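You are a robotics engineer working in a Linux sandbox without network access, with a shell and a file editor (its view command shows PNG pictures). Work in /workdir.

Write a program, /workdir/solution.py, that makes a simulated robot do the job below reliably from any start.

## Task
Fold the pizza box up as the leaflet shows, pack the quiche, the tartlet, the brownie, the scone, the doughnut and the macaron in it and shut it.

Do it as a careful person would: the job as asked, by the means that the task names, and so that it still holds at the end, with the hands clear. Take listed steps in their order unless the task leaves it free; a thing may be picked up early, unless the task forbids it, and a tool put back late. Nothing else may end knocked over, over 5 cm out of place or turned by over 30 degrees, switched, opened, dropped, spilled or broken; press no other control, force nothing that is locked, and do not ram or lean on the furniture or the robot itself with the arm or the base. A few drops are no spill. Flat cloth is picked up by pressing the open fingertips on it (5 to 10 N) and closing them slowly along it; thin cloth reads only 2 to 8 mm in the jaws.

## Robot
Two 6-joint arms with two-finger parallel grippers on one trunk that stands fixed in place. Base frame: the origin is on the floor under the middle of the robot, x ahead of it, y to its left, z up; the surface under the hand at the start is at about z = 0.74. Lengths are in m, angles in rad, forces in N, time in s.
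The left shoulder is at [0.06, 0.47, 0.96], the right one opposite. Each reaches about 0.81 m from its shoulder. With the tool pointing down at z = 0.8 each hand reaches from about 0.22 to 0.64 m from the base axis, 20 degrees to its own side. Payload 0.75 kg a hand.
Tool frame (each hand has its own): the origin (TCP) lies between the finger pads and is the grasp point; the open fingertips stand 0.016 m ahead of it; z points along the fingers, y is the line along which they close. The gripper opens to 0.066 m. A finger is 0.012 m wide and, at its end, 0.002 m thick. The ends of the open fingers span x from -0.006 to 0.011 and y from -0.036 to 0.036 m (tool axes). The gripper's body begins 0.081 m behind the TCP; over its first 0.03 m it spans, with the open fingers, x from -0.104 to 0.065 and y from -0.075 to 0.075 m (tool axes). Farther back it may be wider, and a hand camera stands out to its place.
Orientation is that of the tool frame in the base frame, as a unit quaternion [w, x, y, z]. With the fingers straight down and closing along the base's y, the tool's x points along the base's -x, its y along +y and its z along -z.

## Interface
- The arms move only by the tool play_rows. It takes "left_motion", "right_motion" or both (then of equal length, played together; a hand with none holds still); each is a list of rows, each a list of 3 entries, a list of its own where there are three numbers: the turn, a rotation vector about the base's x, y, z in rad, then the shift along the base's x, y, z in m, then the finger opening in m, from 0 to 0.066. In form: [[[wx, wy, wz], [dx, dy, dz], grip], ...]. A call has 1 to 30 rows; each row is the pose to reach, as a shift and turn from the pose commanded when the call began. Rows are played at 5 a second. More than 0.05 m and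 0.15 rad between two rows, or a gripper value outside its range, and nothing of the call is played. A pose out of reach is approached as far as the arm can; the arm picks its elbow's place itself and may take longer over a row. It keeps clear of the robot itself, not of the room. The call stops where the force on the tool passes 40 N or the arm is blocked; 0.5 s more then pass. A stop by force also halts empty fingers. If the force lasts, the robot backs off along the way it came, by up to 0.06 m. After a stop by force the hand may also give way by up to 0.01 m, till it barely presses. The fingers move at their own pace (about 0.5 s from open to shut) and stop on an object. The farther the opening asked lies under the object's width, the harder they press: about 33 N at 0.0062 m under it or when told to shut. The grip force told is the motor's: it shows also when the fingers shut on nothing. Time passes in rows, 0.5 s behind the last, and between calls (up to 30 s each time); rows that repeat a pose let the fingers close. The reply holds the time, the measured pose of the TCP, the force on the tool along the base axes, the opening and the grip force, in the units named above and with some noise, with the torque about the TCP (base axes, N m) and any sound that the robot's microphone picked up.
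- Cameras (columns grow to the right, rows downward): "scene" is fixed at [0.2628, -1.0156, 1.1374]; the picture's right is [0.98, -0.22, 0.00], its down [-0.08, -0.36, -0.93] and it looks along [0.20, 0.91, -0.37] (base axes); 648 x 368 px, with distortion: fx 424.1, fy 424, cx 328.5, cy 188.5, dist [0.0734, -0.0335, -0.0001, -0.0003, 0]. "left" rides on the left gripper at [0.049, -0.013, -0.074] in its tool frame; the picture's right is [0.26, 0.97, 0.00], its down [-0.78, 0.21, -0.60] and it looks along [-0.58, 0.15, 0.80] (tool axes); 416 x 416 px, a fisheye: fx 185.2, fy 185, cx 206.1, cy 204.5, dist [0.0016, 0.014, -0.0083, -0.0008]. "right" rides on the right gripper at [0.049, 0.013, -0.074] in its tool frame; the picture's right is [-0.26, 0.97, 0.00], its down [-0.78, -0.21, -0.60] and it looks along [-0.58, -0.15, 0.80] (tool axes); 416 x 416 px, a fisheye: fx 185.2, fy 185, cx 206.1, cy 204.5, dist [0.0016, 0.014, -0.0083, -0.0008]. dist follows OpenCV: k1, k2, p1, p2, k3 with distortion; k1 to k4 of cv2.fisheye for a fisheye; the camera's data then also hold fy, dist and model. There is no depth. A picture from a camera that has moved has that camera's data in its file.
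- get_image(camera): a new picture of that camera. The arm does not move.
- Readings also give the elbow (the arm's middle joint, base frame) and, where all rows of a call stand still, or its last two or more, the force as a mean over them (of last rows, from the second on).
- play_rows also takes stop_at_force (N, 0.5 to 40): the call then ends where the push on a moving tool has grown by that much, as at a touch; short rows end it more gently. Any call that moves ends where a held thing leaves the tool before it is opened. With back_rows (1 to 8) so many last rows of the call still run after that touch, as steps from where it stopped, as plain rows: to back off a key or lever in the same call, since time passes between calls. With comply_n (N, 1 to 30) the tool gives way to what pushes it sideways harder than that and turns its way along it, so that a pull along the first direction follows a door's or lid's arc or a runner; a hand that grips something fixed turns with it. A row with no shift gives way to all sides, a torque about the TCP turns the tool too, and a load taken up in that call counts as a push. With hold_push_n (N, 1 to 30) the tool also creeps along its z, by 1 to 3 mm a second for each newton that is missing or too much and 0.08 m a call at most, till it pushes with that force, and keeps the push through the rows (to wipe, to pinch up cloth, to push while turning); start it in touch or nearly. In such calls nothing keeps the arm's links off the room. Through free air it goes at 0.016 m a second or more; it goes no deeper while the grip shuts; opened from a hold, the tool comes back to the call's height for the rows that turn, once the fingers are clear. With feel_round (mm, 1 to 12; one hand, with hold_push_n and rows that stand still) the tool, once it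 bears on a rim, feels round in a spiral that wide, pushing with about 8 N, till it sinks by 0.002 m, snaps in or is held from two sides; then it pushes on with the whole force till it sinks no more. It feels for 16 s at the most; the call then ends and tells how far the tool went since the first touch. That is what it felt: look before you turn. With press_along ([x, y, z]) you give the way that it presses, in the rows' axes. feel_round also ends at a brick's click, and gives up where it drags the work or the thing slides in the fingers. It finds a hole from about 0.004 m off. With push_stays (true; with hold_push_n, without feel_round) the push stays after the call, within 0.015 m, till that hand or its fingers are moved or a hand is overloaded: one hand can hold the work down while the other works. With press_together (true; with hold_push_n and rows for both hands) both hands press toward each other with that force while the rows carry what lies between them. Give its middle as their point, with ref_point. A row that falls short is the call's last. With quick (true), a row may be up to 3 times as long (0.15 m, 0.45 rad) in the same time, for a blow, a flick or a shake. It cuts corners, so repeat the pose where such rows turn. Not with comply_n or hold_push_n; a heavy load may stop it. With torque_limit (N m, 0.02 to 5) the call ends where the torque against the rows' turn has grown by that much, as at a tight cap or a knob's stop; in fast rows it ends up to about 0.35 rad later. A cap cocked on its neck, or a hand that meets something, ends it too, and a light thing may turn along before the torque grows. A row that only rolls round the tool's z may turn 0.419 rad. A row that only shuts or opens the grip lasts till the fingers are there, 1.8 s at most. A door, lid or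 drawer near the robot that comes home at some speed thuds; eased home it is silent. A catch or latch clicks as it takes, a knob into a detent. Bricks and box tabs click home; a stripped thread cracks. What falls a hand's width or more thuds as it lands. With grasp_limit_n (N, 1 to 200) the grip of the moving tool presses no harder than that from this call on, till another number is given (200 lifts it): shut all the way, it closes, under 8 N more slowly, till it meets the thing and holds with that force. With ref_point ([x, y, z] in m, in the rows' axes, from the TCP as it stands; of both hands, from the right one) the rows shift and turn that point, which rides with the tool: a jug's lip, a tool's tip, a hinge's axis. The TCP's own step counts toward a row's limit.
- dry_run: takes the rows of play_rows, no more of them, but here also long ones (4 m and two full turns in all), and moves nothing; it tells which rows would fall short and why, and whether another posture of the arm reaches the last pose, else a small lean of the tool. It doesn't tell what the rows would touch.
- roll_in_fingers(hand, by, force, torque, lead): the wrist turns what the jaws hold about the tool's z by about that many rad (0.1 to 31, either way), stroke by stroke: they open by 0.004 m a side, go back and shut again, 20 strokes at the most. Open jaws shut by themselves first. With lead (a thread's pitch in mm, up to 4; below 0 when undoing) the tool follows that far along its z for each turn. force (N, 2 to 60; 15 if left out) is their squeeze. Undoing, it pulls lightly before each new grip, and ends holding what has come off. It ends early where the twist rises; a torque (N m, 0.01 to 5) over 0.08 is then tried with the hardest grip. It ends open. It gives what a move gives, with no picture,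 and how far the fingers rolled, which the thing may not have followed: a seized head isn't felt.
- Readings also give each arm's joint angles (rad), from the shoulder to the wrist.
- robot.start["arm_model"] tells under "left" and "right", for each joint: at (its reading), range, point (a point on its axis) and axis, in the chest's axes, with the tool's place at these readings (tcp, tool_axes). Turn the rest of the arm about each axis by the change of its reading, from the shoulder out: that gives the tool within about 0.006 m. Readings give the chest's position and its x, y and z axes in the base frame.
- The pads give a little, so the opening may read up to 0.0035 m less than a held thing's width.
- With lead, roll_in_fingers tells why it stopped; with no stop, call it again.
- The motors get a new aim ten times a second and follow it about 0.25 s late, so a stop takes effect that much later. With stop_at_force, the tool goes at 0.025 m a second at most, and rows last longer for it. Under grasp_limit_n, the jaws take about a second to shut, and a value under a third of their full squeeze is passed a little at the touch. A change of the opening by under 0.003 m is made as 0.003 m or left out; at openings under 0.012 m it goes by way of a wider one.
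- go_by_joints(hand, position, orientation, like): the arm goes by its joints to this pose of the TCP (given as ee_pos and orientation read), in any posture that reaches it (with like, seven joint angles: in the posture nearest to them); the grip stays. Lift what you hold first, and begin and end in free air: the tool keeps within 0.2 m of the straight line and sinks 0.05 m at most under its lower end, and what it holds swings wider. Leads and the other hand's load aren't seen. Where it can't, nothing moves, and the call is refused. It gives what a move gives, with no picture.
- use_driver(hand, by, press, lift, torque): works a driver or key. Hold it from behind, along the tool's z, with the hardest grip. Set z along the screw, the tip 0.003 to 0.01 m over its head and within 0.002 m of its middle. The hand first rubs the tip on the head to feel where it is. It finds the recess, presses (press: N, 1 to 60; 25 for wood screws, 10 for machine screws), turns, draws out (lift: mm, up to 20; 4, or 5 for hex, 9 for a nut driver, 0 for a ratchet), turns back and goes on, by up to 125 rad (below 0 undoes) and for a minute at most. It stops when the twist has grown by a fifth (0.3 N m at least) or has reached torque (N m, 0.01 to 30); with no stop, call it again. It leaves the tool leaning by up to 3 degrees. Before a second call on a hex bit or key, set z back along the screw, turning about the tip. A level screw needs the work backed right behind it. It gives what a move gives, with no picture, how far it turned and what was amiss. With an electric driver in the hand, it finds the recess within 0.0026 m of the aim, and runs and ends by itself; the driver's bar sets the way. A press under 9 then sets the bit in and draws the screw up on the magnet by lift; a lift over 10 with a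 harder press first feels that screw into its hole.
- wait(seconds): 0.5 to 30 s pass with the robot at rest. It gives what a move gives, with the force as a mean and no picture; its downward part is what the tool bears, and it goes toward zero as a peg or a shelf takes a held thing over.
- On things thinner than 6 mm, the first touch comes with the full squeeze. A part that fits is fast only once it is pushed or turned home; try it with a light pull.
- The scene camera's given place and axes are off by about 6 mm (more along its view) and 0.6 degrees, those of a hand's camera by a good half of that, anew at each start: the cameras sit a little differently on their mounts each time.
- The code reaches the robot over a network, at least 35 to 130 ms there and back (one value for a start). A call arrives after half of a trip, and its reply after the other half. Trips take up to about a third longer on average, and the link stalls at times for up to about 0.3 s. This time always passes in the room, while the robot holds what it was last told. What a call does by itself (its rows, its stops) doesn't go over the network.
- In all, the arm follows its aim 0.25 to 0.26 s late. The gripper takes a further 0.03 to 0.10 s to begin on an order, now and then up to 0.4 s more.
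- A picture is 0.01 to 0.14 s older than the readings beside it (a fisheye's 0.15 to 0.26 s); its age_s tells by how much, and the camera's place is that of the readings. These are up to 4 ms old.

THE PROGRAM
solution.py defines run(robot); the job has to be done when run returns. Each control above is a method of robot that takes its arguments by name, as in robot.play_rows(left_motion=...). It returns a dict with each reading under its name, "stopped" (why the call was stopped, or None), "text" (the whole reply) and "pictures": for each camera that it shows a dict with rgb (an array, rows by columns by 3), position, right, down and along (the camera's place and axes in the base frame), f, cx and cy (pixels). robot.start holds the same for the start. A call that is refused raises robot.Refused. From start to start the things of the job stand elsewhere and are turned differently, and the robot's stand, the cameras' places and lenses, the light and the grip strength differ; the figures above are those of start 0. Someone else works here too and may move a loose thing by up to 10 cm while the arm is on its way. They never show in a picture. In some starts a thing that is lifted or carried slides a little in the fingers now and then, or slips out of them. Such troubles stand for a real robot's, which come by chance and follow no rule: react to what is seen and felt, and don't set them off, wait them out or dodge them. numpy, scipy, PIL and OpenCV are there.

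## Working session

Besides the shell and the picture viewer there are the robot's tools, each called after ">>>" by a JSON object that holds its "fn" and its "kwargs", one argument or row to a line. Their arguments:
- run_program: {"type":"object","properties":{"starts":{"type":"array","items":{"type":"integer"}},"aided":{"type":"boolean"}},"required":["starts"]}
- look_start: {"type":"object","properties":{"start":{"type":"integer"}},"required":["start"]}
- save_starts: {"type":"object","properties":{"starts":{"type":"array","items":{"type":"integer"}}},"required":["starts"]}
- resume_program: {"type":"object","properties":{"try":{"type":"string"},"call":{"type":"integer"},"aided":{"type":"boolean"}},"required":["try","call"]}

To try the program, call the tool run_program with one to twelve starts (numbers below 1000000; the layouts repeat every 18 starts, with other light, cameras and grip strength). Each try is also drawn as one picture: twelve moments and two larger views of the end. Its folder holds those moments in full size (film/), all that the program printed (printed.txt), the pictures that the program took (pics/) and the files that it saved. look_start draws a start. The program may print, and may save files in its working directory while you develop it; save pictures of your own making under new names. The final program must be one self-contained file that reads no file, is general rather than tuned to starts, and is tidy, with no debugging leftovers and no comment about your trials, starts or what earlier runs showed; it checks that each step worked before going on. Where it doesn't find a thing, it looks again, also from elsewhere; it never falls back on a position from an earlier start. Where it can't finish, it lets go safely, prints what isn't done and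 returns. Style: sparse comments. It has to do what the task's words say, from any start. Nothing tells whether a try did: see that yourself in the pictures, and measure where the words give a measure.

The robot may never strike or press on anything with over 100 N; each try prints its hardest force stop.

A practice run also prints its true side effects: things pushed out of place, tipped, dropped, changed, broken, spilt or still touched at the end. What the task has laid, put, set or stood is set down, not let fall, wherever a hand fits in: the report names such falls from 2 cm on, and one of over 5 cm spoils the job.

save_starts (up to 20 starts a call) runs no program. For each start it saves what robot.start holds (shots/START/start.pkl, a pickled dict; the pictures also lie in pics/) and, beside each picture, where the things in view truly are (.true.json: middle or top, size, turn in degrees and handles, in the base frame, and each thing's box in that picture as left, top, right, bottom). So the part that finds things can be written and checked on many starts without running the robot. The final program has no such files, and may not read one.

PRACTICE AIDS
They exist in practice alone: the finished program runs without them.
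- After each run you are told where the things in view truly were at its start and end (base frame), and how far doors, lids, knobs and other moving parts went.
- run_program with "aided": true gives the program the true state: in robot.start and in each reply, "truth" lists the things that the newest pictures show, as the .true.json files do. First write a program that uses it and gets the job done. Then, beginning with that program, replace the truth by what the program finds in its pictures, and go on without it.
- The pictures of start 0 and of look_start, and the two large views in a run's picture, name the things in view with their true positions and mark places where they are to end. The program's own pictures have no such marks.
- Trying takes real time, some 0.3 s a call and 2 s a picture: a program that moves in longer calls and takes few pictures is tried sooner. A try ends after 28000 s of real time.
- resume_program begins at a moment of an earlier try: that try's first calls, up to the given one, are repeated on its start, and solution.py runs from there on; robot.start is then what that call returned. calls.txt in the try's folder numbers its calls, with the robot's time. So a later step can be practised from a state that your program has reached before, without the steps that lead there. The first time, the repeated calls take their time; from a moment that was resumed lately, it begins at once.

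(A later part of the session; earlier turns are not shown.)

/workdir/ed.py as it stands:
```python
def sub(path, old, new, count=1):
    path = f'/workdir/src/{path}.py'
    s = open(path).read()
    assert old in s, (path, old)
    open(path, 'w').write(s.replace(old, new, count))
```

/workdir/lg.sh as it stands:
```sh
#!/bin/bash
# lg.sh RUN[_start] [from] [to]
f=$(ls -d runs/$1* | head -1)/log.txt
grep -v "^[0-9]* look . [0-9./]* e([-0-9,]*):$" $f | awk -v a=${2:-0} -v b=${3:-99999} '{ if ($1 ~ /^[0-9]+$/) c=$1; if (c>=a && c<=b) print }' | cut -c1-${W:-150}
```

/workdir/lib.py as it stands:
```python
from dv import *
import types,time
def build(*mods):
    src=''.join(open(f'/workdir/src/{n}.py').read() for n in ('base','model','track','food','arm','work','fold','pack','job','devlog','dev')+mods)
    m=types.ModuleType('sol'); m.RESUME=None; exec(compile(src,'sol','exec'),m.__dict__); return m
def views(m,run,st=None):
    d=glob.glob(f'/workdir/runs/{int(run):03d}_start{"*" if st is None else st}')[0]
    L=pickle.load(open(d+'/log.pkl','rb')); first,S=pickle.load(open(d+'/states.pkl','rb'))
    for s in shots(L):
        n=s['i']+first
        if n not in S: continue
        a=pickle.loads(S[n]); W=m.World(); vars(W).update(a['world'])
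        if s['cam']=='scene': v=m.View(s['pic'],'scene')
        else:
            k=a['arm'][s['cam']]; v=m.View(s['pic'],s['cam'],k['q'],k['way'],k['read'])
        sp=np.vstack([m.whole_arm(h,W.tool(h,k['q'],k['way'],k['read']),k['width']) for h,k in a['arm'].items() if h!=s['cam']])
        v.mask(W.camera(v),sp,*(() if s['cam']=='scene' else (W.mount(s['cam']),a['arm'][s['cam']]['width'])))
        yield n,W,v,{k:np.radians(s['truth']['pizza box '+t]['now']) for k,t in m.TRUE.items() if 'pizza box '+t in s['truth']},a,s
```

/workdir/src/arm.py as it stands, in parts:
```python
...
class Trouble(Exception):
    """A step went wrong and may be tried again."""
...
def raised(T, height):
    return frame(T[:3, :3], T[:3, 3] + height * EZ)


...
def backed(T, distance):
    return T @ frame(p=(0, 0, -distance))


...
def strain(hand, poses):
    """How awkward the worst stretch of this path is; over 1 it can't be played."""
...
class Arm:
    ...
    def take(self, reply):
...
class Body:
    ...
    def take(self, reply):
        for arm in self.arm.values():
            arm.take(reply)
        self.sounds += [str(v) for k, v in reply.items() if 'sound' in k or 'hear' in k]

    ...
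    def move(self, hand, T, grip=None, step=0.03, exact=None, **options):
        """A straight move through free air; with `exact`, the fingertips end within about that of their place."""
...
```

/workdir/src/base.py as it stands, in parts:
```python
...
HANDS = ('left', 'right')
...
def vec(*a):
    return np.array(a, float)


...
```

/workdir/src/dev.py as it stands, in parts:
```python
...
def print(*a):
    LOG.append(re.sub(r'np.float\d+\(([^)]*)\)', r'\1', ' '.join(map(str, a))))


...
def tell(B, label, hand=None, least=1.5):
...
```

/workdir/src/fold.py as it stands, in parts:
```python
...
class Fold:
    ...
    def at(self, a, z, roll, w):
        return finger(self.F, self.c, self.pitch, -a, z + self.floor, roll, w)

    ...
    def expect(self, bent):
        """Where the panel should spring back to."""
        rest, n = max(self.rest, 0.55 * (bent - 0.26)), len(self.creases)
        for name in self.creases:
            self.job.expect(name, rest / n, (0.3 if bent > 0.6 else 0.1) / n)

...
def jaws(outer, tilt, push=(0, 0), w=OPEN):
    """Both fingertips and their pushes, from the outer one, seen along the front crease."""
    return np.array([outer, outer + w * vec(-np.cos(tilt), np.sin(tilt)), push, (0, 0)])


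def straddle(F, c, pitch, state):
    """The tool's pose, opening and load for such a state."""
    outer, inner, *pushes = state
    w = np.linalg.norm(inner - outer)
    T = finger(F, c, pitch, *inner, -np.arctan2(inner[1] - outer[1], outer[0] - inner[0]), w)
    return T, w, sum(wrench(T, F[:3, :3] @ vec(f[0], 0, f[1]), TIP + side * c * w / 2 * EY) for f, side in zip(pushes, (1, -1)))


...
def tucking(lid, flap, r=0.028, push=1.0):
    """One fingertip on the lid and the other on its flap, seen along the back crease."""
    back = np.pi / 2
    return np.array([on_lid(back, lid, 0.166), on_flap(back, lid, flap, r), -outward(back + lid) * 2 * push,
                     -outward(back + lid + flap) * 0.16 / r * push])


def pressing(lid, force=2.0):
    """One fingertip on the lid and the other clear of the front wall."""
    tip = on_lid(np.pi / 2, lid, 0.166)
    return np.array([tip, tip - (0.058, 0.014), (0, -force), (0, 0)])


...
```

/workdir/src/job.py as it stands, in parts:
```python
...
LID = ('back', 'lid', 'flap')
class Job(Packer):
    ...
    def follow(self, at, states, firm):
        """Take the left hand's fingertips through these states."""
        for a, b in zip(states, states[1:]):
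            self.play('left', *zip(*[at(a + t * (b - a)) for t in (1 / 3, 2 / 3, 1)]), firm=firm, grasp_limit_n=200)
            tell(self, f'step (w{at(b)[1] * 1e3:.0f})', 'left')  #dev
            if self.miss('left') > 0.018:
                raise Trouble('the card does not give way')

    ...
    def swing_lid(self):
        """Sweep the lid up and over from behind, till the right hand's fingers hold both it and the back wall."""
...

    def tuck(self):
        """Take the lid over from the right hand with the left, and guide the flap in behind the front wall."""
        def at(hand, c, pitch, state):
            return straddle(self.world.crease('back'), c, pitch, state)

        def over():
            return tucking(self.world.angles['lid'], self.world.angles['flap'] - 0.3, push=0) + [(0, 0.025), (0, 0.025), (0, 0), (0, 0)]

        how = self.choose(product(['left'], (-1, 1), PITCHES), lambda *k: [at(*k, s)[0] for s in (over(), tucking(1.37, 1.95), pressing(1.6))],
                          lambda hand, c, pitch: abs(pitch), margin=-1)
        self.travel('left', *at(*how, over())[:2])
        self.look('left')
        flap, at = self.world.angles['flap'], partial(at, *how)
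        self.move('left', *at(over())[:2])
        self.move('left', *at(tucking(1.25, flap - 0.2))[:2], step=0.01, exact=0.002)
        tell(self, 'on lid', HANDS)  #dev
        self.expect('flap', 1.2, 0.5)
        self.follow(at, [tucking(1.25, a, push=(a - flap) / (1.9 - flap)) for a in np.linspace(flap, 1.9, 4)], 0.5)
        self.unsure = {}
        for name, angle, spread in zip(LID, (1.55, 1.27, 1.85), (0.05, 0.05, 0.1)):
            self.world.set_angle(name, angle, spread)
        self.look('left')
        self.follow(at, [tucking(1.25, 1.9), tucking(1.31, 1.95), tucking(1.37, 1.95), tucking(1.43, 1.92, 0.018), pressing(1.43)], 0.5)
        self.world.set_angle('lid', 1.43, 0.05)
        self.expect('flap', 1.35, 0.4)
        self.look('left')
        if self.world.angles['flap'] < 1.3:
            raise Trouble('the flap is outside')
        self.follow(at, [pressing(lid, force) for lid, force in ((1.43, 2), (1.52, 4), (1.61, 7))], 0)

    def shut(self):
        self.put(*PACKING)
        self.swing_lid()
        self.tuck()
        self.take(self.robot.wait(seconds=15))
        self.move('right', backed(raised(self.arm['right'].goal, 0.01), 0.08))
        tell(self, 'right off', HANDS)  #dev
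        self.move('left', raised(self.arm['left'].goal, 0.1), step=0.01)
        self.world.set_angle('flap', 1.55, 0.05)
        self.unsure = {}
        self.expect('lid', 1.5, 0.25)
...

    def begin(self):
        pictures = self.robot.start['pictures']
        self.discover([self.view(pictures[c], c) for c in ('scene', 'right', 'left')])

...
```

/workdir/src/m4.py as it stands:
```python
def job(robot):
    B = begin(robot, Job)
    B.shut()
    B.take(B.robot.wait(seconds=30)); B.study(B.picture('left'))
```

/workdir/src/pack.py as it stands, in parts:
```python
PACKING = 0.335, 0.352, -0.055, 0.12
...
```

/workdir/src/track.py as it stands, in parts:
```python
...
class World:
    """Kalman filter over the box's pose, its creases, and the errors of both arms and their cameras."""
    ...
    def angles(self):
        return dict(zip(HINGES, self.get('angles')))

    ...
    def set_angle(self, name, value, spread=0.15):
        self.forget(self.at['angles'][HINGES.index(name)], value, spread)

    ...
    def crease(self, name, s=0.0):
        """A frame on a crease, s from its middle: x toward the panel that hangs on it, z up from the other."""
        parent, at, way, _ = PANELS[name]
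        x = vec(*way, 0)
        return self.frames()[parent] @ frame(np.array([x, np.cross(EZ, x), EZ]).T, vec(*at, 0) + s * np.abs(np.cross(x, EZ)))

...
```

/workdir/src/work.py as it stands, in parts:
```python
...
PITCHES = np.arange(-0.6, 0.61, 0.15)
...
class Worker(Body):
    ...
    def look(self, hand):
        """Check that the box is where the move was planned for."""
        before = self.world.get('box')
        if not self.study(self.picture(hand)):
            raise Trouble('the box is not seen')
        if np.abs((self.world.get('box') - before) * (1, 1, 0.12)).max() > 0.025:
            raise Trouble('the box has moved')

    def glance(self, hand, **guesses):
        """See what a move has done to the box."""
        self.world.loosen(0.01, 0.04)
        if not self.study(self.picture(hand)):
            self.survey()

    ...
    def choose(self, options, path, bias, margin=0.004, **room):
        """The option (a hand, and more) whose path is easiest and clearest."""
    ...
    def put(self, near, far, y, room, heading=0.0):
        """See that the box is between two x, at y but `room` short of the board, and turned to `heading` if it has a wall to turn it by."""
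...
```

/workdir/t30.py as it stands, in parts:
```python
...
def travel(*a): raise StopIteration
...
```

>>> {"fn": "resume_program", "kwargs": {
  "try": "070_start3",
  "call": 786,
  "aided": true
}}

```text
start 3: the program ran to its end; ended at 1373 s after 41 calls; force stops 0; side effects: none; picture: runs/071_start3/film.png
truly, at the start (base frame, m): pizza box middle [0.416, -0.166, 0.741], turned 151.0 degrees; quiche middle [0.541, 0.125, 0.759], turned 76.0 degrees; pizza box inside top [0.415, -0.168, 0.743], turned 151.0 degrees; tartlet middle [0.561, 0.205, 0.759], turned 76.0 degrees; brownie middle [0.461, 0.145, 0.76], turned 76.0 degrees; scone middle [0.481, 0.225, 0.763], turned 76.0 degrees; doughnut middle [0.382, 0.165, 0.761], turned 76.0 degrees; macaron middle [0.402, 0.245, 0.761], turned 76.0 degrees; pizza box right side middle [0.309, -0.107, 0.741], turned to 0.0 degrees (shut 90.0, open 0.0); pizza box right front ear middle [0.371, 0.004, 0.741], turned to 0.0 degrees (shut 90.0, open 0.0); pizza box right back ear middle [0.248, -0.218, 0.741], turned to 0.0 degrees (shut 90.0, open 0.0); pizza box front wall middle [0.477, -0.055, 0.741], turned to -0.0 degrees (shut 90.0, open 0.0); pizza box wall top middle [0.49, -0.03, 0.741], turned to -0.0 degrees (shut 90.0, open 0.0); pastry board middle [0.471, 0.185, 0.745], turned 76.0 degrees; pizza box inner wall middle [0.504, -0.006, 0.741], turned to 0.0 degrees (shut 90.0, open 0.0); pizza box back wall middle [0.354, -0.277, 0.741], turned to -0.0 degrees (shut 90.0, open 0.0)
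truly, at the end (base frame, m): pizza box middle [0.342, -0.051, 0.741], turned 179.0 degrees; pizza box inside top [0.341, -0.052, 0.743], turned 179.0 degrees; pizza box wall top middle [0.343, 0.048, 0.792], turned to 81.2 degrees (shut 90.0, open 0.0); pizza box back wall middle [0.34, -0.153, 0.767], turned to 87.6 degrees (shut 90.0, open 0.0); pizza box inner wall middle [0.343, 0.044, 0.768], turned to 97.8 degrees (shut 90.0, open 0.0); pizza box front wall middle [0.343, 0.051, 0.767], turned to 89.5 degrees (shut 90.0, open 0.0); pizza box lid flap middle [0.343, 0.04, 0.764], turned to 85.5 degrees (shut 90.0, open 0.0); pizza box lid middle [0.341, -0.058, 0.788], turned to 94.3 degrees (shut 90.0, open 0.0); pizza box right lid wing middle [0.251, -0.054, 0.768], turned to 95.2 degrees (shut 90.0, open 0.0); pizza box right side middle [0.245, -0.049, 0.767], turned to 89.6 degrees (shut 90.0, open 0.0); pizza box left side middle [0.438, -0.052, 0.767], turned to 89.6 degrees (shut 90.0, open 0.0); pastry board middle [0.471, 0.185, 0.745], turned 76.0 degrees
truly, parts that move: pizza box right side turns from 90 (shut) to 0 (open) degrees: 0 at the start, 0 to 89.6 on the way, 89.6 at the end; pizza box right front ear turns from 90 (shut) to 0 (open) degrees: 0 at the start, 0 to 89.6 on the way, 89.6 at the end; pizza box right back ear turns from 90 (shut) to 0 (open) degrees: 0 at the start, 0 to 90.1 on the way, 89.5 at the end; pizza box front wall turns from 90 (shut) to 0 (open) degrees: -0 at the start, -0 to 89.5 on the way, 89.5 at the end; pizza box wall top turns from 90 (shut) to 0 (open) degrees: -0 at the start, -0 to 81.3 on the way, 81.2 at the end; pizza box inner wall turns from 90 (shut) to 0 (open) degrees: 0 at the start, 0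 to 97.8 on the way, 97.8 at the end; pizza box back wall turns from 90 (shut) to 0 (open) degrees: -0 at the start, -0 to 90.5 on the way, 87.6 at the end; pizza box lid flap turns from 90 (shut) to 0 (open) degrees: 53 at the start, 52.2 to 115.2 on the way, 85.5 at the end
827 calls, cpu 6
  doubts {'back': (11, 11), 'side-': (88, 88), 'wing+': (90, 90)}
```

```bash
cd /workdir; ./lg.sh 071 800 | sed -E 's/\[(be|fe|top|inner)[^]]*\] ?//g'
```

```text
800 lid 109: be+=90 be-=90 back=88 r(0,-3,-1) w66 g0 F(-1,-3,1)
801 lid 126: back=90 lid=33 r(3,-2,-0) w66 g0 F(-2,-5,1)
802 lid 143: lid=50 r(3,-1,1) w66 g0 F(-2,-4,0)
804 lid 155: lid=59 box(344,-61,741,-2,t0) r(1,2,3) w66 g0 F(-0,-2,2)
  chose left -1 0.0 cost 2.00 strain 1.17
808 look l 0.52/53 0.14/159 0.07/166 e(4,3,1) :
810 on lid: lid=70 l(-1,-1,0) w55 g0 F(2,-4,-0) r(0,3,2) w66 g0 F(-0,-1,2)
811 step (w47): lid=72 flap=68 l(-0,2,-2) w47 g1 F(2,-1,0)
812 step (w41): flap=89 l(0,2,-1) w42 g1 F(2,0,0)
813 step (w35): flap=112 l(0,0,1) w35 g1 F(2,2,1)
814 look l 0.92/184 e(4,3,1) :
815 step (w34): lid=77 l(1,-1,1) w35 g1 F(-0,3,2)
816 step (w34): lid=80 flap=110 l(2,0,2) w35 g1 F(0,3,2)
817 step (w30): back=88 lid=82 flap=115 l(2,-4,5) w30 g4 F(-2,7,3)
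818 step (w60): lid=86 flap=91 box(343,-52,741,-2,t0) l(-2,1,-4) w60 g1 F(-2,2,2)
819 look l 0.60/96 0.79/151 e(-5,5,2) [flap~96 lead 4]:
820 step (w60): flap=88 l(-0,2,-3) w60 g0 F(0,-0,2)
821 step (w60): flap=85 l(-1,3,1) w59 g0 F(-1,3,14)
823 right off: lid=94 l(-1,3,1) w60 g0 F(-0,3,12) r(1,-0,2) w66 g0 F(2,1,-1)
825 look l 0.93/391 e(-1,6,1) [lid~90 lead 12]:
827 look l 0.97/388 e(-1,6,1) :
```

```bash
cd /workdir; cat > t32.py <<'E'
from lib import *
m=build()
W=m.World()
for x,y in ((.343,-.058),(.343,-.075),(.343,-.095),(.36,-.075)):
    W.x[W.at['box']]=(x,y,0)
    for c in (-1,1):
        out=[]
        for pitch in (-.6,-.45,-.3,-.15,0,.15,.3,.45):
            Ts=[m.straddle(W.crease('back'),c,pitch,s)[0] for s in (m.tucking(1.05,.62,push=0)+[(0,.025),(0,.025),(0,0),(0,0)],m.tucking(1.25,.72),m.tucking(1.37,1.95),m.pressing(1.6))]
            out.append('/'.join('%.1f'%m.strain('left',[T]) for T in Ts))
        print(x,y,c,*out)
T=Ts[0]; 
E
python3 t32.py; grep -n "def crease" -A12 src/track.py
```

```text
0.343 -0.058 -1 2.0/1.2/0.2/0.6 1.8/0.9/0.0/0.2 1.6/0.6/0.0/0.0 1.4/0.3/0.0/0.0 1.2/0.0/0.0/0.0 1.0/0.0/0.3/0.0 0.7/0.0/0.6/0.0 0.4/0.0/1.2/0.0
0.343 -0.058 1 2.0/1.1/1.5/0.5 1.8/0.8/1.4/0.2 1.6/0.5/1.2/0.0 1.3/0.2/0.9/0.0 1.1/0.0/0.5/0.0 0.9/0.0/0.3/0.0 0.6/0.0/0.6/0.0 0.4/0.0/1.1/0.0
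0.343 -0.075 -1 2.2/1.4/0.3/0.8 2.1/1.1/0.0/0.4 1.9/0.8/0.0/0.1 1.6/0.5/0.0/0.0 1.4/0.3/0.0/0.0 1.2/0.0/0.3/0.0 0.9/0.0/0.7/0.0 0.7/0.0/0.9/0.0
0.343 -0.075 1 2.2/1.4/1.6/0.7 2.0/1.0/1.5/0.3 1.8/0.7/1.3/0.0 1.6/0.4/1.1/0.0 1.4/0.2/0.7/0.0 1.2/0.0/0.3/0.0 0.9/0.0/0.7/0.0 0.6/0.0/0.7/0.0
0.343 -0.095 -1 2.5/1.6/0.5/1.1 2.3/1.4/0.1/0.6 2.1/1.1/0.0/0.3 1.9/0.8/0.0/0.0 1.7/0.5/0.0/0.0 1.5/0.3/0.3/0.0 1.2/0.1/0.8/0.0 1.0/0.0/0.7/0.0
0.343 -0.095 1 2.5/1.6/1.4/1.0 2.3/1.3/1.6/0.6 2.1/1.0/1.5/0.2 1.9/0.7/1.3/0.0 1.7/0.5/1.0/0.0 1.4/0.3/0.4/0.0 1.2/0.0/0.8/0.0 0.9/0.0/0.6/0.0
0.36 -0.075 -1 2.4/1.6/0.5/1.0 2.2/1.3/0.1/0.6 2.0/1.0/0.0/0.2 1.8/0.7/0.0/0.0 1.6/0.4/0.0/0.0 1.3/0.2/0.2/0.0 1.1/0.0/0.6/0.0 0.8/0.0/1.3/0.0
0.36 -0.075 1 2.4/1.5/1.5/0.9 2.2/1.2/1.6/0.5 2.0/0.9/1.4/0.1 1.7/0.6/1.2/0.0 1.5/0.4/0.9/0.0 1.3/0.1/0.3/0.0 1.0/0.0/0.7/0.0 0.7/0.0/1.1/0.0
160:    def crease(self, name, s=0.0):
161-        """A frame on a crease, s from its middle: x toward the panel that hangs on it, z up from the other."""
162-        parent, at, way, _ = PANELS[name]
163-        x = vec(*way, 0)
164-        return self.frames()[parent] @ frame(np.array([x, np.cross(EZ, x), EZ]).T, vec(*at, 0) + s * np.abs(np.cross(x, EZ)))
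165-
166-    def shadows(self, eye, z, turn):
167-        """The panels' outlines as they lie on the plane z when seen from `eye`, with the box turned so."""
168-        frames = panel_frames(frame(rz(turn), self.box[:3, 3]), self.angles)
169-        corners = [apply(frames[n], np.c_[PANELS[n][3], np.zeros(len(PANELS[n][3]))]) for n in NAMES]
170-        return [eye[:2] + (c - eye)[:, :2] * ((eye[2] - z) / (eye[2] - c[:, 2:]).clip(0.05)) for c in corners]
171-
172-    def memory(self, hand, q):
```

```bash
cd /workdir; python3 - <<'E'
import sys,re
sys.path.insert(0,'/workdir')
from ed import sub
s=open('src/job.py').read()
a=s.index('    def tuck(self):'); b=s.index('    def begin(self):')
new='''    def tuck(self):
        """Take the lid over from the right hand with the left, and guide the flap in behind the front wall."""
        def at(hand, c, pitch, state):
            return straddle(self.world.crease('back'), c, pitch, state)

        def path(*k):
            states = pressing(self.world.angles['lid'] - 0.15, 0), tucking(1.25, self.world.angles['flap'] - 0.2), tucking(1.37, 1.95), pressing(1.6)
            return [at(*k, state)[0] for state in states]

        how = self.choose(product(['left'], (-1, 1), PITCHES), path, lambda hand, c, pitch: abs(pitch), margin=-1)
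        at_, at = at, partial(at, *how)
        self.travel('left', *at(jaws(vec(-0.228, 0.15), -0.65))[:2])
        self.look('left')
        lid, flap = self.world.angles['lid'], self.world.angles['flap']
        self.move('left', raised(self.arm['left'].goal, 0.04))
        self.move('left', *at(pressing(lid - 0.15))[:2])
        self.move('left', *at(tucking(1.25, flap - 0.2))[:2], step=0.01, exact=0.002)
        tell(self, 'on lid', HANDS)  #dev
        self.expect('flap', 1.2, 0.5)
        self.follow(at, [tucking(1.25, a, push=(a - flap) / (1.9 - flap)) for a in np.linspace(flap, 1.9, 4)], 0.5)
        self.unsure = {}
        for name, angle, spread in zip(LID, (1.55, 1.27, 1.85), (0.05, 0.05, 0.1)):
            self.world.set_angle(name, angle, spread)
        self.look('left')
        self.follow(at, [tucking(1.25, 1.9), tucking(1.31, 1.95), tucking(1.37, 1.95), tucking(1.42, 1.9, 0.018, 0.6)], 0.5)
        self.follow(at, [tucking(1.42, 1.9, 0.018, 0.6), pressing(1.42)], 0)
        self.world.set_angle('lid', 1.43, 0.05)
        self.expect('flap', 1.35, 0.4)
        self.look('left')
        if self.world.angles['flap'] < 1.3:
            raise Trouble('the flap is outside')
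        self.follow(at, [pressing(lid, force) for lid, force in ((1.42, 2), (1.52, 4), (1.61, 7))], 0)

    def shut(self):
        self.put(*PACKING)
        self.swing_lid()
        self.tuck()
        self.take(self.robot.wait(seconds=15))
        self.move('right', backed(raised(self.arm['right'].goal, 0.01), 0.08))
        tell(self, 'right off', HANDS)  #dev
        self.move('left', raised(self.arm['left'].goal, 0.1), step=0.01)
        self.world.set_angle('flap', 1.55, 0.05)
        self.unsure = {}
        self.expect('lid', 1.5, 0.25)
        self.glance('left')

'''
new=new.replace('''        def at(hand, c, pitch, state):
            return straddle(self.world.crease('back'), c, pitch, state)

        def path(*k):
            states = pressing(self.world.angles['lid'] - 0.15, 0), tucking(1.25, self.world.angles['flap'] - 0.2), tucking(1.37, 1.95), pressing(1.6)
            return [at(*k, state)[0] for state in states]

        how = self.choose(product(['left'], (-1, 1), PITCHES), path, lambda hand, c, pitch: abs(pitch), margin=-1)
        at_, at = at, partial(at, *how)
''','''        def at(state):
            return straddle(self.world.crease('back'), c, pitch, state)

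        states = pressing(0.9), tucking(1.25, self.world.angles['flap'] - 0.2), tucking(1.37, 1.95), pressing(1.6)
        _, c, pitch = self.choose(product(['left'], (-1, 1), PITCHES),
                                  lambda hand, *k: [straddle(self.world.crease('back'), *k, state)[0] for state in states],
                                  lambda hand, c, pitch: abs(pitch), margin=-1)
''')
s=s[:a]+new+s[b:]
open('src/job.py','w').write(s)
E
cat src/track.py | sed -n 1,460p
```

```text
MOUNT = {h: frame(Rot.from_matrix([[-s * .2556, -.7758, -.5768], [.9667, -s * .205, -s * .1528],
                                   [0, -.5967, .8024]]).as_matrix(), (.0488, s * .0128, -.0732))
         for h, s in SIGN.items()}
OPEN, TIP = 0.066, vec(0.0034, 0, 0.016)
PLAY = vec(5, 2, 4, 5, 5, 7) * 1e-3
LOCAL = vec(4, 3, 5, 8, 8, 8) * 1e-3
CELL = 0.004
GROUND = np.stack(np.meshgrid(np.arange(0.1, 0.85, CELL), np.arange(-0.8, 0.6, CELL)), -1)
UNMARKED = [NAMES.index(n) for n in WALL]


def sample(image, uv, order=1):
    uv = uv.astype(np.float32)
    flat = uv.reshape(len(uv), -1, 2)
    return cv2.remap(image, flat[..., 0], flat[..., 1], order).reshape(uv.shape[:-1] + image.shape[2:])


def peak(values, steps):
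    j = values[:, 1:-1].argmax(1) + 1
    i = np.arange(len(j))
    a, b, c = values[i, j - 1], values[i, j], values[i, j + 1]
    shift = np.clip(0.5 * (a - c) / np.minimum(a - 2 * b + c, -1e-6), -1, 1)
    return steps[j] + shift * (steps[1] - steps[0]), np.where((b >= a) & (b >= c), b, 0)


def lay(view, C, image, grid, z):
    """An image laid on a level plane, and which of its cells are in sight."""
    points = np.c_[grid.reshape(-1, 2), np.full(grid[..., 0].size, z)]
    uv = view.project(C, points).reshape(grid.shape)
    ahead = (points - C[:3, 3]) @ C[:3, 2] > 0.3 * np.linalg.norm(points - C[:3, 3], axis=1)
    return sample(image, uv), view.clear(uv) & ahead.reshape(grid.shape[:2])


def brownness(view, C, z):
    chroma, seen = lay(view, C, view.chroma, GROUND, z)
    return (np.clip((chroma - 0.09) / 0.05, -1, 1) * seen).astype(np.float32)


def match(clues, turns, near, span):
    """The place and turn at which outlines fit maps of the table best."""
    best, n = (-np.inf,), 125
    for turn in turns:
        score = np.where(np.abs(GROUND - near).max(2) > span, -np.inf, 0)
        for evidence, outline in clues:
            inside = np.zeros((2 * n + 1, 2 * n + 1), np.float32)
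            for shape in outline(turn):
                cv2.fillConvexPoly(inside, np.round(shape / CELL + n).astype(np.int32), 1)
            kernel = 2 * inside - 0.7 * cv2.erode(inside, np.ones((9, 9))) - cv2.dilate(inside, np.ones((9, 9)))
            score = score + cv2.filter2D(evidence, -1, kernel, borderType=cv2.BORDER_CONSTANT)
        best = max(best, (score.max(), *GROUND.reshape(-1, 2)[score.argmax()], turn))
    return best[1:]


class View:
    """A picture, with the arm's readings that go with it."""

    def __init__(self, cam, hand, q=None, way=None, read=None):
        self.cam, self.hand, self.q, self.way, self.read = cam, hand, q, way, read
        rgb = cam['rgb'].astype(np.float32)
        self.rgb = rgb
        bright = rgb.mean(2)
        grey = (bright > 0.5 * np.percentile(bright, 90)) & (rgb.max(2) < 250)
        grey &= np.abs(np.log((rgb[..., 0] + 1) / (rgb[..., 2] + 1))) < 0.27
        grey &= np.abs(np.log((2 * rgb[..., 1] + 1) / (rgb[..., 0] + rgb[..., 2] + 1))) < 0.08
        white = np.median(rgb[grey] / bright[grey, None], 0) if grey.sum() > 300 else np.ones(3)
        self.rgb = rgb = cv2.GaussianBlur(rgb / white.astype(np.float32), (0, 0), 0.7)
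        self.brown = rgb[..., 0] - rgb[..., 2]
        self.bright = rgb.mean(2)
        self.chroma = self.brown / (rgb[..., 0] + rgb[..., 2] + 12)
        self.robot = np.zeros(self.bright.shape, np.uint8)

    def mask(self, C, spheres, mount=None, width=None):
        """Mark the pixels that the robot itself takes up."""
        h, w = self.robot.shape
        y, x = np.indices((h, w))
        sight = rays(self.cam, np.c_[x[2::4, 2::4].ravel(), y[2::4, 2::4].ravel()]) @ C[:3, :3].T
        to = spheres[:, :3] - C[:3, 3]
        hit = (sight @ to.T > np.sqrt(((to**2).sum(1) - (spheres[:, 3] + 0.008)**2).clip(1e-6))).any(1)
        self.robot = cv2.resize(hit.reshape(x[2::4, 2::4].shape).astype(np.uint8), (w, h), interpolation=cv2.INTER_NEAREST)
        if mount is not None:
            for s in (-1, 1):
                points = [(x0 + dx * t, s * (width / 2 + dy), .016 - t) for t in np.linspace(0, .06, 7)
                          for x0, dx in ((.0083, .2), (-.0015, -.35)) for dy in (-.09 * t * (dx < 0), .002 + .45 * t)]
                cv2.fillConvexPoly(self.robot, cv2.convexHull(self.project(mount, np.array(points)).round().astype(np.int32)), 1)
            self.robot[(y > 0.62 * h) & (self.bright < 105) & (self.chroma < 0.075)] = 1
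            self.robot = cv2.dilate(self.robot, np.ones((9, 9)))
            self.robot[np.hypot(x - self.cam['cx'], y - self.cam['cy']) > 195] = 1
        self.robot[[0, -1]] = self.robot[:, [0, -1]] = 1
        return self

    def clear(self, uv):
        h, w = self.robot.shape
        inside = (uv > 0).all(-1) & (uv[..., 0] < w - 1) & (uv[..., 1] < h - 1)
        return inside & (sample(self.robot, uv, 0) == 0)

    def project(self, C, points):
        return pixels(self.cam, (points - C[:3, 3]) @ C[:3, :3])

    def normals(self, C, points, along, out):
        """Pixels, the edges' outward normals in the picture, and pixels per metre of a shift."""
        uv = self.project(C, points)
        J = np.stack([(self.project(C, points + e * 1e-4) - uv) / 1e-4 for e in np.eye(3)], 2)
        t = np.einsum('nij,nj->ni', J, along)
        n = np.c_[-t[:, 1], t[:, 0]] / (np.linalg.norm(t, axis=1)[:, None] + 1e-9)
        grad = np.einsum('ni,nij->nj', n, J)
        flip = np.where((grad * out).sum(1) < 0, -1, 1)[:, None]
        return uv, n * flip, grad * flip, t

    def profile(self, image, uv, n, t, steps):
        spread = t[:, None, None] * vec(-0.0016, 0, 0.0016)[:, None]
        return sample(image, uv[:, None, None] + steps[:, None, None] * n[:, None, None] + spread).mean(2)


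class World:
    """Kalman filter over the box's pose, its creases, and the errors of both arms and their cameras."""

    def __init__(self):
        sizes = [('box', vec(.1, .1, .5)), ('angles', np.full(len(HINGES), 1e-3)), ('scene', vec(.008, .008, .008, .005, .005, .008))]
        for h in HANDS:
            sizes += [(h + 'offset', vec(.03, .012, .02, .05, .05, .05)), (h + 'local', LOCAL), (h + 'play', PLAY / 2),
                      (h + 'mount', vec(.004, .004, .004, .003, .003, .005))]
        ends = np.cumsum([len(s) for _, s in sizes])
        self.at = {name: np.arange(e - len(s), e) for (name, s), e in zip(sizes, ends)}
        self.x = np.zeros(ends[-1])
        self.P = np.diag(np.concatenate([s for _, s in sizes])**2)
        self.anchor = {h: np.zeros(6) for h in HANDS}
        for h in HANDS:
            self.x[self.at[h + 'play']] = PLAY

    def get(self, name):
        return self.x[self.at[name]]

    @property
    def box(self):
        x, y, yaw = self.get('box')
        return frame(rz(yaw), (x, y, TABLE + CARD / 2))

    @property
    def angles(self):
        return dict(zip(HINGES, self.get('angles')))

    def frames(self, **changed):
        return panel_frames(self.box, {**self.angles, **changed})

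    def forget(self, index, value, spread):
        self.x[index] = value
        self.P[index, :] = self.P[:, index] = 0
        self.P[index, index] = np.square(spread)

    def set_angle(self, name, value, spread=0.15):
        self.forget(self.at['angles'][HINGES.index(name)], value, spread)

    def loosen(self, shift=0.003, turn=0.015):
        i, j = self.at['box'], self.at['angles']
        self.P[i, i] += vec(shift, shift, turn)**2
        self.P[j, j] += (np.abs(self.x[j]) > 0.05) * 0.015**2

    def crease(self, name, s=0.0):
        """A frame on a crease, s from its middle: x toward the panel that hangs on it, z up from the other."""
        parent, at, way, _ = PANELS[name]
        x = vec(*way, 0)
        return self.frames()[parent] @ frame(np.array([x, np.cross(EZ, x), EZ]).T, vec(*at, 0) + s * np.abs(np.cross(x, EZ)))

    def shadows(self, eye, z, turn):
        """The panels' outlines as they lie on the plane z when seen from `eye`, with the box turned so."""
        frames = panel_frames(frame(rz(turn), self.box[:3, 3]), self.angles)
        corners = [apply(frames[n], np.c_[PANELS[n][3], np.zeros(len(PANELS[n][3]))]) for n in NAMES]
        return [eye[:2] + (c - eye)[:, :2] * ((eye[2] - z) / (eye[2] - c[:, 2:]).clip(0.05)) for c in corners]

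    def memory(self, hand, q):
        return np.exp(-np.linalg.norm((q - self.anchor[hand]) * [1, 1, 1, .5, .5, .3]) / 0.7)

    def error(self, hand, q, way):
        """True joint angles less those read."""
        return self.get(hand + 'offset') + self.get(hand + 'local') * self.memory(hand, q) - self.get(hand + 'play') * way

    def tool(self, hand, q, way, read):
        return fk(hand, q + self.error(hand, q, way)) @ inv(fk(hand, q)) @ read

    def arrive(self, hand, q):
        a, i = self.memory(hand, q), self.at[hand + 'local']
        self.x[i] *= a
        self.P[i, :] *= a
        self.P[:, i] *= a
        self.P[i, i] += (1 - a * a) * LOCAL**2 + 0.0007**2
        self.anchor[hand] = q

    def mount(self, hand):
        m = self.get(hand + 'mount')
        return MOUNT[hand] @ frame(rotv(m[:3]), m[3:])

    def camera(self, view):
        if view.hand == 'scene':
            m = self.get('scene')
            return camera_frame(view.cam) @ frame(rotv(m[:3]), m[3:])
        return self.tool(view.hand, view.q, view.way, view.read) @ self.mount(view.hand)

    def arm_rows(self, H, hand, q, way, points, grad):
        """How a measurement grad . point changes with the joint errors, for points that ride on the hand."""
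        _, on, axes = chain(hand, q + self.error(hand, q, way))
        lever = np.stack([(np.cross(a, points - p) * grad).sum(1) for p, a in zip(on, axes)], 1)
        H[:, self.at[hand + 'offset']] = H[:, self.at[hand + 'local']] = lever
        H[:, self.at[hand + 'play']] = -lever * way

    def camera_rows(self, view, C, points, grad):
        H = np.zeros((len(points), len(self.x)))
        if view.hand != 'scene':
            self.arm_rows(H, view.hand, view.q, view.way, points, -grad)
        i = self.at['scene' if view.hand == 'scene' else view.hand + 'mount']
        H[:, i] = -np.c_[np.cross(points - C[:3, 3], grad) @ C[:3, :3], grad @ C[:3, :3]]
        return H

    def update(self, measure, rounds):
        """Iterated robust update; measure(k) gives residuals, their rows and their spread."""
        x0, info = self.x.copy(), np.linalg.inv(self.P)
        for k in range(rounds):
            r, H, sigma, scale = measure(k)
            step = np.zeros(len(x0))
            for _ in range(4):
                w = 1 / sigma**2 / (1 + ((r - H @ step) / scale)**2)
                A = info + H.T @ (H * w[:, None])
                step = np.linalg.solve(A, H.T @ (w * r) - info @ (self.x - x0))
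            self.x = self.x + step
        self.P = np.linalg.inv(A)

    def marks(self, view, frames, faint=False):
        """The outlines and creases that this picture should show."""
        C = self.camera(view)
        eye = C[:3, 3]
        panel, kind, hinge = np.tile([MARK_PANEL, MARK_KIND, MARK_HINGE], 2)
        T = np.array([frames[n] for n in NAMES])[panel]
        side = np.repeat([1, -1], len(MARK_AT))
        face, out = T[:, :3, 2] * side[:, None], np.einsum('nij,nj->ni', T[:, :3, :3], np.tile(MARK_OUT, (2, 1)))
        points = np.einsum('nij,nj->ni', T[:, :3, :3], np.tile(MARK_AT, (2, 1))) + T[:, :3, 3] + face * CARD / 2
        far = np.linalg.norm(points - eye, axis=1)
        sight = (points - eye) / far[:, None]
        shows, rim = -(sight * face).sum(1), -(sight * out).sum(1)
        lying = (points[:, 2] < TABLE + 2 * CARD) & (np.abs(face[:, 2]) > 0.99)
        bend = np.array([0] + [np.arccos(min(1, frames[h][:3, 2] @ frames[PANELS[h][0]][:3, 2])) for h in HINGES])[hinge]
        crease = (kind == FOLD) & (bend < 0.1) & (panel == hinge) & (side > 0) & ~np.isin(hinge, UNMARKED)
        ok = np.where(lying | crease, shows > 0.12, (shows > 0) != (rim > 0)) & (sight @ C[:3, 2] > 0.3)
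        ok &= (kind != FOLD) | crease | (bend > 0.5) & ((side < 0) | lying)
        panel, kind, face, out, points, far, sight, rim, lying, crease = [
            a[ok] for a in (panel, kind, face, out, points, far, sight, rim, lying, crease)]
        uv, n, grad, t = view.normals(C, points, np.cross(face, out), out + face * ~(lying | crease)[:, None])
        ok = view.clear(uv) & (first_hit(frames, eye, sight, panel) > far - 0.005) & (np.linalg.norm(t, axis=1) > 60)
        free = np.isinf(first_hit(frames, eye, rays(view.cam, uv + 2.5 * n) @ C[:3, :3].T, panel))
        ok &= (kind == HOLE) | crease | free | (kind == CUT) & (faint | lying & (rim > 0.4))
        return C, [a[ok] for a in (panel, points, uv, n, grad, t, crease, free)]

    def edges(self, view, frames, reach):
        C, (panel, points, uv, n, grad, t, crease, _) = self.marks(view, frames)
        if len(uv) < 3:
            return np.zeros(0), np.zeros((0, len(self.x))), np.zeros(0, bool), panel, crease
        H = self.camera_rows(view, C, points, grad)
        H[:, self.at['box']] = np.c_[grad[:, :2], np.cross(points - self.box[:3, 3], grad)[:, 2]]
        for k, name in enumerate(HINGES):
            _, at, way, _ = PANELS[name]
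            axis = frames[name][:3, :3] @ np.cross(vec(*way, 0), EZ)
            H[:, self.at['angles'][k]] = MOVED_BY[panel, k] * (np.cross(axis, points - apply(frames[name], vec(*at, 0))) * grad).sum(1)
        radius = np.clip(2 + 2.5 * np.sqrt(((H @ self.P) * H).sum(1)), 2.5, reach)
        steps = np.arange(-np.ceil(radius.max()) - 4.5, np.ceil(radius.max()) + 4.6, 0.5)
        brown = view.profile(view.brown, uv, n, t, steps)
        bright = view.profile(view.bright, uv, n, t, steps)
        drop = (brown[:, 7:-9] - brown[:, 9:-7]) / (0.5 * brown[:, 4:-12].clip(0) + 25)
        dip = (0.5 * (bright[:, :-16] + bright[:, 16:]) + np.minimum(bright[:, :-16], bright[:, 16:])) / 1.5
        dip = (dip * 0.75 - bright[:, 8:-8]) / (bright[:, 8:-8] + 20) * 4
        steps = steps[8:-8]
        strength = np.where(crease[:, None], dip, drop) * (1 - 0.4 * (steps / radius[:, None])**2)
        r, best = peak(np.where(np.abs(steps) <= radius[:, None] + 0.5, strength, 0), steps)
        found = (best > 0.09) & view.clear(uv + r[:, None] * n) & ~(crease & (radius > 6))
        self.debug = (uv, n, r, found)  #dev
        return r, H, found, panel, crease

    def see(self, view, reach=20, unsure=()):
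        """Refine everything from a picture, leaving out the panels that hang on the creases `unsure`."""
        reaches = [reach]
        while reaches[-1] > 3:
            reaches.append(max(3, reaches[-1] * 0.6))
        reaches.append(3)
        steady = ~MOVED_BY[:, [HINGES.index(n) for n in unsure]].any(1)

        def measure(k):
            r, H, found, panel, crease = self.edges(view, self.frames(), reaches[k])
            found &= steady[panel]
            return r[found], H[found], np.where(crease[found], 1.8, 1.2), max(0.6, reaches[k] / 5)

        self.update(measure, len(reaches))

    def surprise(self, x, P):
        """How unlikely it is that the arms' and cameras' errors have changed so much from the state x."""
        i = np.concatenate([k for name, k in self.at.items() if name not in ('box', 'angles') and 'mount' not in name])
        change = (self.x - x)[i]
        return change @ np.linalg.solve(P[np.ix_(i, i)], change)

    def agreement(self, view):
        """The share of the expected edges that lie where they should."""
        r, _, found, _, crease = self.edges(view, self.frames(), 3)
        self.expected = (~crease).sum()  #dev
        return (found & ~crease & (np.abs(r) < 1.5)).sum() / ((~crease).sum() + 8)

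    def doubtful(self, view):
        """The creases of panels that are in view but not where they are thought to be."""
        r, _, found, panel, crease = self.edges(view, self.frames(), 3)
        shown, met = [np.bincount(panel[k & ~crease], minlength=len(NAMES)) for k in (True, found & (np.abs(r) < 1.5))]
        lost = [name for name, n, m in zip(NAMES, shown, met) if n >= 12 and m < 0.25 * n]
        return {c for name in lost for c in lineage(name) if self.angles[c] > 0.05}

    def search(self, view, guesses):
        """Try the creases `guesses` (name: angle, spread) at all likely angles; tells which of them the picture settles."""
        names = list(guesses)
        mean, spread = np.array(list(guesses.values())).T
        ways = list(np.eye(len(names)))
        ways += [ways[i] - ways[j] for j, n in enumerate(names) for i, m in enumerate(names) if PANELS[n][0] == m]
        scores = {}

        def rate(angles):
            key = tuple(np.round(angles, 3))
            if key not in scores:
                scores[key] = self.likeness(view, self.frames(**dict(zip(names, angles)))) - 0.5 * (((angles - mean) / spread)**2).sum()
            return scores[key]

        best = mean
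        for way in ways * min(2, len(names)):
            trials = [best + way * k * 0.06 for k in range(-30, 31)]
            best = max((a for a in trials if (a > -0.05).all() and (np.abs(a - mean) <= 3 * spread).all() and (a - mean < 0.35).all()), key=rate, default=best)
        for name, angle, s in zip(names, best, spread):
            self.set_angle(name, angle, min(s, 0.05))
        lead = [min(rate(best) - rate(best + k * way) for k in (-.48, -.36, -.24, .24, .36, .48)) for way in ways[:len(names)]]
        self.leads = dict(zip(names, lead))  #dev
        return [name for name, by in zip(names, lead) if by > 3]

    def fit(self, view, guesses, span=0.0):
        """Fit the box, which may seem `span` off its place, to a picture; tells how well, and which guesses it settles."""
        settled = []
        for name, (angle, _) in guesses.items():
            self.set_angle(name, angle, 0.01)
        if span:
            self.pull(view, self.locate([view], span))
        if guesses:
            spread = self.P.copy()
            self.see(view, unsure=guesses)
            self.P = spread
            settled = self.search(view, guesses)
        self.see(view, 7 if guesses else 20)
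        return self.agreement(view), settled

    def fit_wall(self, views):
        """Fit the front wall from every shape in which it can rest; tells how well."""
        x, P, fits = self.x, self.P, []
        for front, over in [*product((0, .35, .7, 1.05), (0, .4, .8, 1.3, 1.9)), (1.57, 3.14)]:
            self.x, self.P, top = x.copy(), P.copy(), min(0.6 * over, 1.4)
            for name, angle in zip(WALL, (front, top, over - top)):
                self.set_angle(name, angle, 0.13)
            for view in views:
                self.see(view, 25)
            front, top, inner = [self.angles[n] for n in WALL]
            if min(front, top, inner) > -0.2 and (top + inner > 2.8 if front > 1.3 else top + inner < 2.3):
                fits.append((sum(self.likeness(v, self.frames()) for v in views), self.x, self.P))
        _, self.x, self.P = max(fits, key=lambda k: k[0], default=(0, x, P))
        self.leads = {'wall': [(round(k[0]), *np.degrees(k[1][self.at['angles'][:3]]).round()) for k in sorted(fits, key=lambda k: -k[0])]}  #dev
        return min(self.agreement(v) for v in views)

    def pull(self, view, seems):
        """Share out between the box and the camera that the box seems to be at `seems`."""
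        local = vec((.1, .1, 0), (-.1, .1, 0), (.1, -.2, 0), (-.1, -.2, 0)).repeat(2, 0)
        grad, spread = np.tile(np.eye(3)[:2], (4, 1)), self.P.copy()
        seen = apply(inv(self.camera(view)) @ frame(rz(seems[2]), (*seems[:2], TABLE)), local)

        def measure(_):
            C, points = self.camera(view), apply(self.box, local)
            H = self.camera_rows(view, C, points, grad)
            H[:, self.at['box']] = np.c_[grad[:, :2], np.cross(points - self.box[:3, 3], grad)[:, 2]]
            return ((apply(C, seen) - points) * grad).sum(1), H, 0.006, 1.0

        self.update(measure, 2)
        self.P = spread

    def locate(self, views, span):
        """Find the box roughly from its brown outline, within `span` of where it was."""
        x, y, yaw = self.get('box')

        def outline(eye, turn):
            return [shape - (x, y) for shape in self.shadows(eye, TABLE, turn)]

        clues = [(brownness(v, self.camera(v), TABLE), partial(outline, self.camera(v)[:3, 3])) for v in views]
        turns = yaw + np.arange(-span, span + 1e-6, 0.01) * 4
        return match(clues, turns, (x, y), span)

    def likeness(self, view, frames, slack=1.5):
        """How well the picture bears out the edges that it would show with the panels so."""
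        _, (_, _, uv, n, _, t, crease, free) = self.marks(view, frames, True)
        if len(uv) < 3:
            return 0.0
        steps = np.arange(-slack - 1, slack + 1.1, 0.5)
        brown, bright = [view.profile(image, uv, n, t, steps) for image in (view.brown, view.bright)]
        drop = ((brown[:, :-4] - brown[:, 4:]) / (0.5 * brown[:, :-4].clip(0) + 25)).max(1)
        step = np.abs(np.log((bright[:, :-4] + 15) / (bright[:, 4:] + 15))).max(1)
        score = np.where(free, np.clip(drop / 0.3, 0, 1) - 0.5, 0.7 * (np.clip(step / 0.2, 0, 1) - 0.5))
        spacing, apart = np.linalg.norm(t, axis=1) * 0.005, uv - uv[:, None]
        across, by = [np.abs((apart * way[:, None]).sum(2)) for way in (n, n[:, ::-1] * (1, -1))]
        sharing = ((across < 3) & (by < np.maximum(spacing, 3)[:, None] / 2)).sum(1)
        return (score / sharing)[~crease].sum()

    def see_fingers(self, view, width):
        """Find where the camera sits on its hand from the outline of the fingertips."""
        points, along, out = [], [], []
        for s in (-1, 1):
            a, b = vec(.0083, s * width / 2, .016), vec(-.0015, s * width / 2, .016)
            points += [a + (b - a) * t for t in (.2, .35, .5, .65, .8)]
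            along, out = along + [EX] * 5, out + [EZ] * 5
            for t in np.linspace(.002, .026, 7):
                d, e = vec(.2046, s * .4148, -1), vec(-.35, s * .0945, -1)
                points += [a + d * t + vec(0, s * .0021, 0), b + e * t]
                along, out = along + [d, e], out + [EX, -EX]
        points, along, out = np.array(points), np.array(along), np.array(out)
        edge = np.tile([0] * 5 + [1, 2] * 7, 2) + np.repeat([0, 3], 19)
        i, image = self.at[view.hand + 'mount'], view.bright + 1.5 * view.brown.clip(0)
        level = np.log(image + 20)
        C = self.mount(view.hand)
        n = view.normals(C, points, along, out)[1]

        def rate(shifts):
            moved = apply(inv(C), points) - (shifts - self.x[i[3:]])[:, None]
            at = pixels(view.cam, moved.reshape(-1, 3)).reshape(len(shifts), -1, 2)
            contrast = (sample(level, at + 1.5 * n) - sample(level, at - 1.5 * n)).clip(-0.1, 0.35)
            edges = np.array([contrast[:, edge == k].mean(1) for k in range(6)])
            return (edges.min(0) + edges.mean(0)) / 2

        score, first = rate(self.x[None, i[3:]])[0], self.P[i[3], i[3]] > 0.002**2
        self.note = score.round(2)  #dev
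        if first or score < 0.26:
            grid = np.linspace(-0.009, 0.009, 31)
            shifts = np.stack(np.meshgrid(grid, grid, 1.6 * grid), -1).reshape(-1, 3)
            scores = rate(shifts)
            self.note = score.round(2), scores.max().round(2)  #dev
            if scores.max() > (0.25 if first else max(0.22, score + 0.1)):
                self.forget(i[3:], shifts[scores.argmax()], 0.0019)
            elif first or score < 0.15:
                return

        def measure(k):
            C = self.mount(view.hand)
            uv, n, grad, t = view.normals(C, points, along, out)
            H = np.zeros((len(points), len(self.x)))
            H[:, i] = -np.c_[np.cross(points - C[:3, 3], grad) @ C[:3, :3], grad @ C[:3, :3]]
            steps = np.arange(-3.5, 3.6, 0.5)
            v = view.profile(image, uv, n, t * 0.5, steps)
            r, best = peak(v[:, 2:] - v[:, :-2], steps[1:-1])
            return r[best > 10], H[best > 10], 1.0, 3.0 if k == 0 else 0.7

        self.update(measure, 4)
```

```bash
cd /workdir; cat src/food.py; cat t24.py; python3 t24.py 070/3:753 070/3:756 070/3:773 070/3:727
```

```text
BOARD = np.array([(.08, -.125), (.08, .125), (-.08, .125), (-.08, -.125)])
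BOARD_TOP = TABLE + 0.01
# Colours as (log red/green, log green/blue).
COLOURS = {'grey': (0, 0), 'wood': (.19, .28), 'yellow': (.25, .76), 'orange': (.45, .62), 'dark': (.39, .18),
           'pink': (.42, -.17), 'green': (-.22, .55)}
# Radius, height, the colours of the middle and those of the rim.
PASTRIES = {'quiche': (.025, .019, 'yellow', 'yellow orange'), 'tartlet': (.025, .019, 'dark pink', 'yellow orange'),
            'brownie': (.023, .021, 'dark', 'dark'), 'scone': (.023, .026, 'orange', 'orange yellow'),
            'doughnut': (.026, .022, 'pink dark', 'pink'), 'macaron': (.022, .022, 'green', 'green')}


def find_board(world, views):
    """The board's pose, from the wood that is not the box."""
    clues = []
    for view in views:
        C, box = world.camera(view), np.zeros(GROUND.shape[:2], np.uint8)
        for shape in world.shadows(C[:3, 3], BOARD_TOP, world.get('box')[2]):
            cv2.fillConvexPoly(box, np.round((shape - GROUND[0, 0]) / CELL).astype(np.int32), 1)
        free = cv2.dilate(box, np.ones((5, 5))) == 0
        clues.append((brownness(view, C, BOARD_TOP) * free, lambda turn: [BOARD @ rz(turn)[:2, :2].T]))
    x, y, turn = match(clues, np.arange(0, np.pi, 0.04), (0.5, 0.25), 0.28)
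    return frame(rz(turn), (x, y, BOARD_TOP))


def find_pastry(view, C, name, near, span, taken=()):
    """How sure, where and how turned a pastry is seen that stands within `span` of `near`, away from the places `taken`."""
    radius, height, middle, rim = PASTRIES[name]
    cell = 0.0015
    steps = np.arange(-span - 0.04, span + 0.04, cell)
    grid = np.stack(np.meshgrid(steps, steps), -1) + near[:2]
    rgb, seen = lay(view, C, view.rgb, grid, near[2] + 0.88 * height)
    hue = -np.diff(np.log(rgb + 6), axis=2)
    nearest = np.argmin([np.linalg.norm((hue - c) * (1.4, 1), axis=2) for c in COLOURS.values()], 0)
    x, y = np.meshgrid(*[np.arange(-27, 28) * cell] * 2)
    foot = (C[:2, 3] - near[:2]) * height / max(0.03, C[2, 3] - near[2])

    def share(names, kernel):
        where = np.isin(nearest, [list(COLOURS).index(n) for n in names.split()]) & seen
        met, shown = [cv2.filter2D(k.astype(np.float32), -1, kernel / kernel.sum(), borderType=cv2.BORDER_CONSTANT) for k in (where, seen)]
        return met.clip(0) / shown.clip(0.7)

    def size(turn, down=0.0):
        a, b = np.tensordot(rz(-turn)[:2, :2], [x - down * foot[0], y - down * foot[1]], 1)
        return np.maximum(np.abs(a) / 0.023, np.abs(b) / 0.02) if name == 'brownie' else np.hypot(a, b) / radius

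    def around(turn, low, high):
        return (np.min([size(turn, k) for k in (0, 0.3, 0.6, 0.9)], 0) > low) & (size(turn) < high)

    r, whole = np.hypot(x, y) / radius, middle + ' ' + rim
    score = np.sqrt((1.5 * share(middle, r < 0.55)).clip(0, 1) * share(rim, (r > 0.6) & (r < 0.95)))
    score -= 0.7 * share(whole, around(0, 1.25, 1.6))
    for point in taken:
        score[np.linalg.norm(grid - point[:2], axis=2) < 0.035] = 0
    k = np.unravel_index(score.argmax(), score.shape)
    best = (-np.inf,)
    for turn in np.arange(0, np.pi, 0.06) if name == 'brownie' else [0.0]:
        fits = cv2.GaussianBlur(share(whole, size(turn) < 1) - 0.5 * share(whole, around(turn, 1, 1.3)), (0, 0), 1.2)
        fits[np.linalg.norm(grid - grid[k], axis=2) > 0.012] = -1
        best = max(best, (fits.max(), *grid.reshape(-1, 2)[fits.argmax()], turn))
    return score[k], vec(*best[1:3], near[2]), best[3]
from lib import *
m=build()
ims=[];lab=[]
pal=np.array([(128,128,128),(200,170,130),(255,230,0),(255,120,0),(70,30,20),(255,100,200),(0,200,0),(120,0,160)],np.uint8)
for arg in sys.argv[1:]:
  run,call=arg.split(':'); run,_,st=run.partition('/')
  for n,W,v,T,a,s in views(m,run,st or None):
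    if n==int(call):
        C=W.camera(v); c=a['body']['board'][:3,3]
        steps=np.arange(-.15,.15,.001); grid=np.stack(np.meshgrid(steps,steps),-1)+c[:2]
        rgb,seen=m.lay(v,C,v.rgb,grid,0.766)
        hue=-np.diff(np.log(rgb+6),axis=2)
        near=np.argmin([np.linalg.norm((hue-k)*(1.4,1),axis=2) for k in m.COLOURS.values()],0)
        ims+= [rgb.clip(0,255).astype(np.uint8), pal[near]*seen[...,None]]; lab+=[arg,'']
sheet(ims,4,labels=lab)
```

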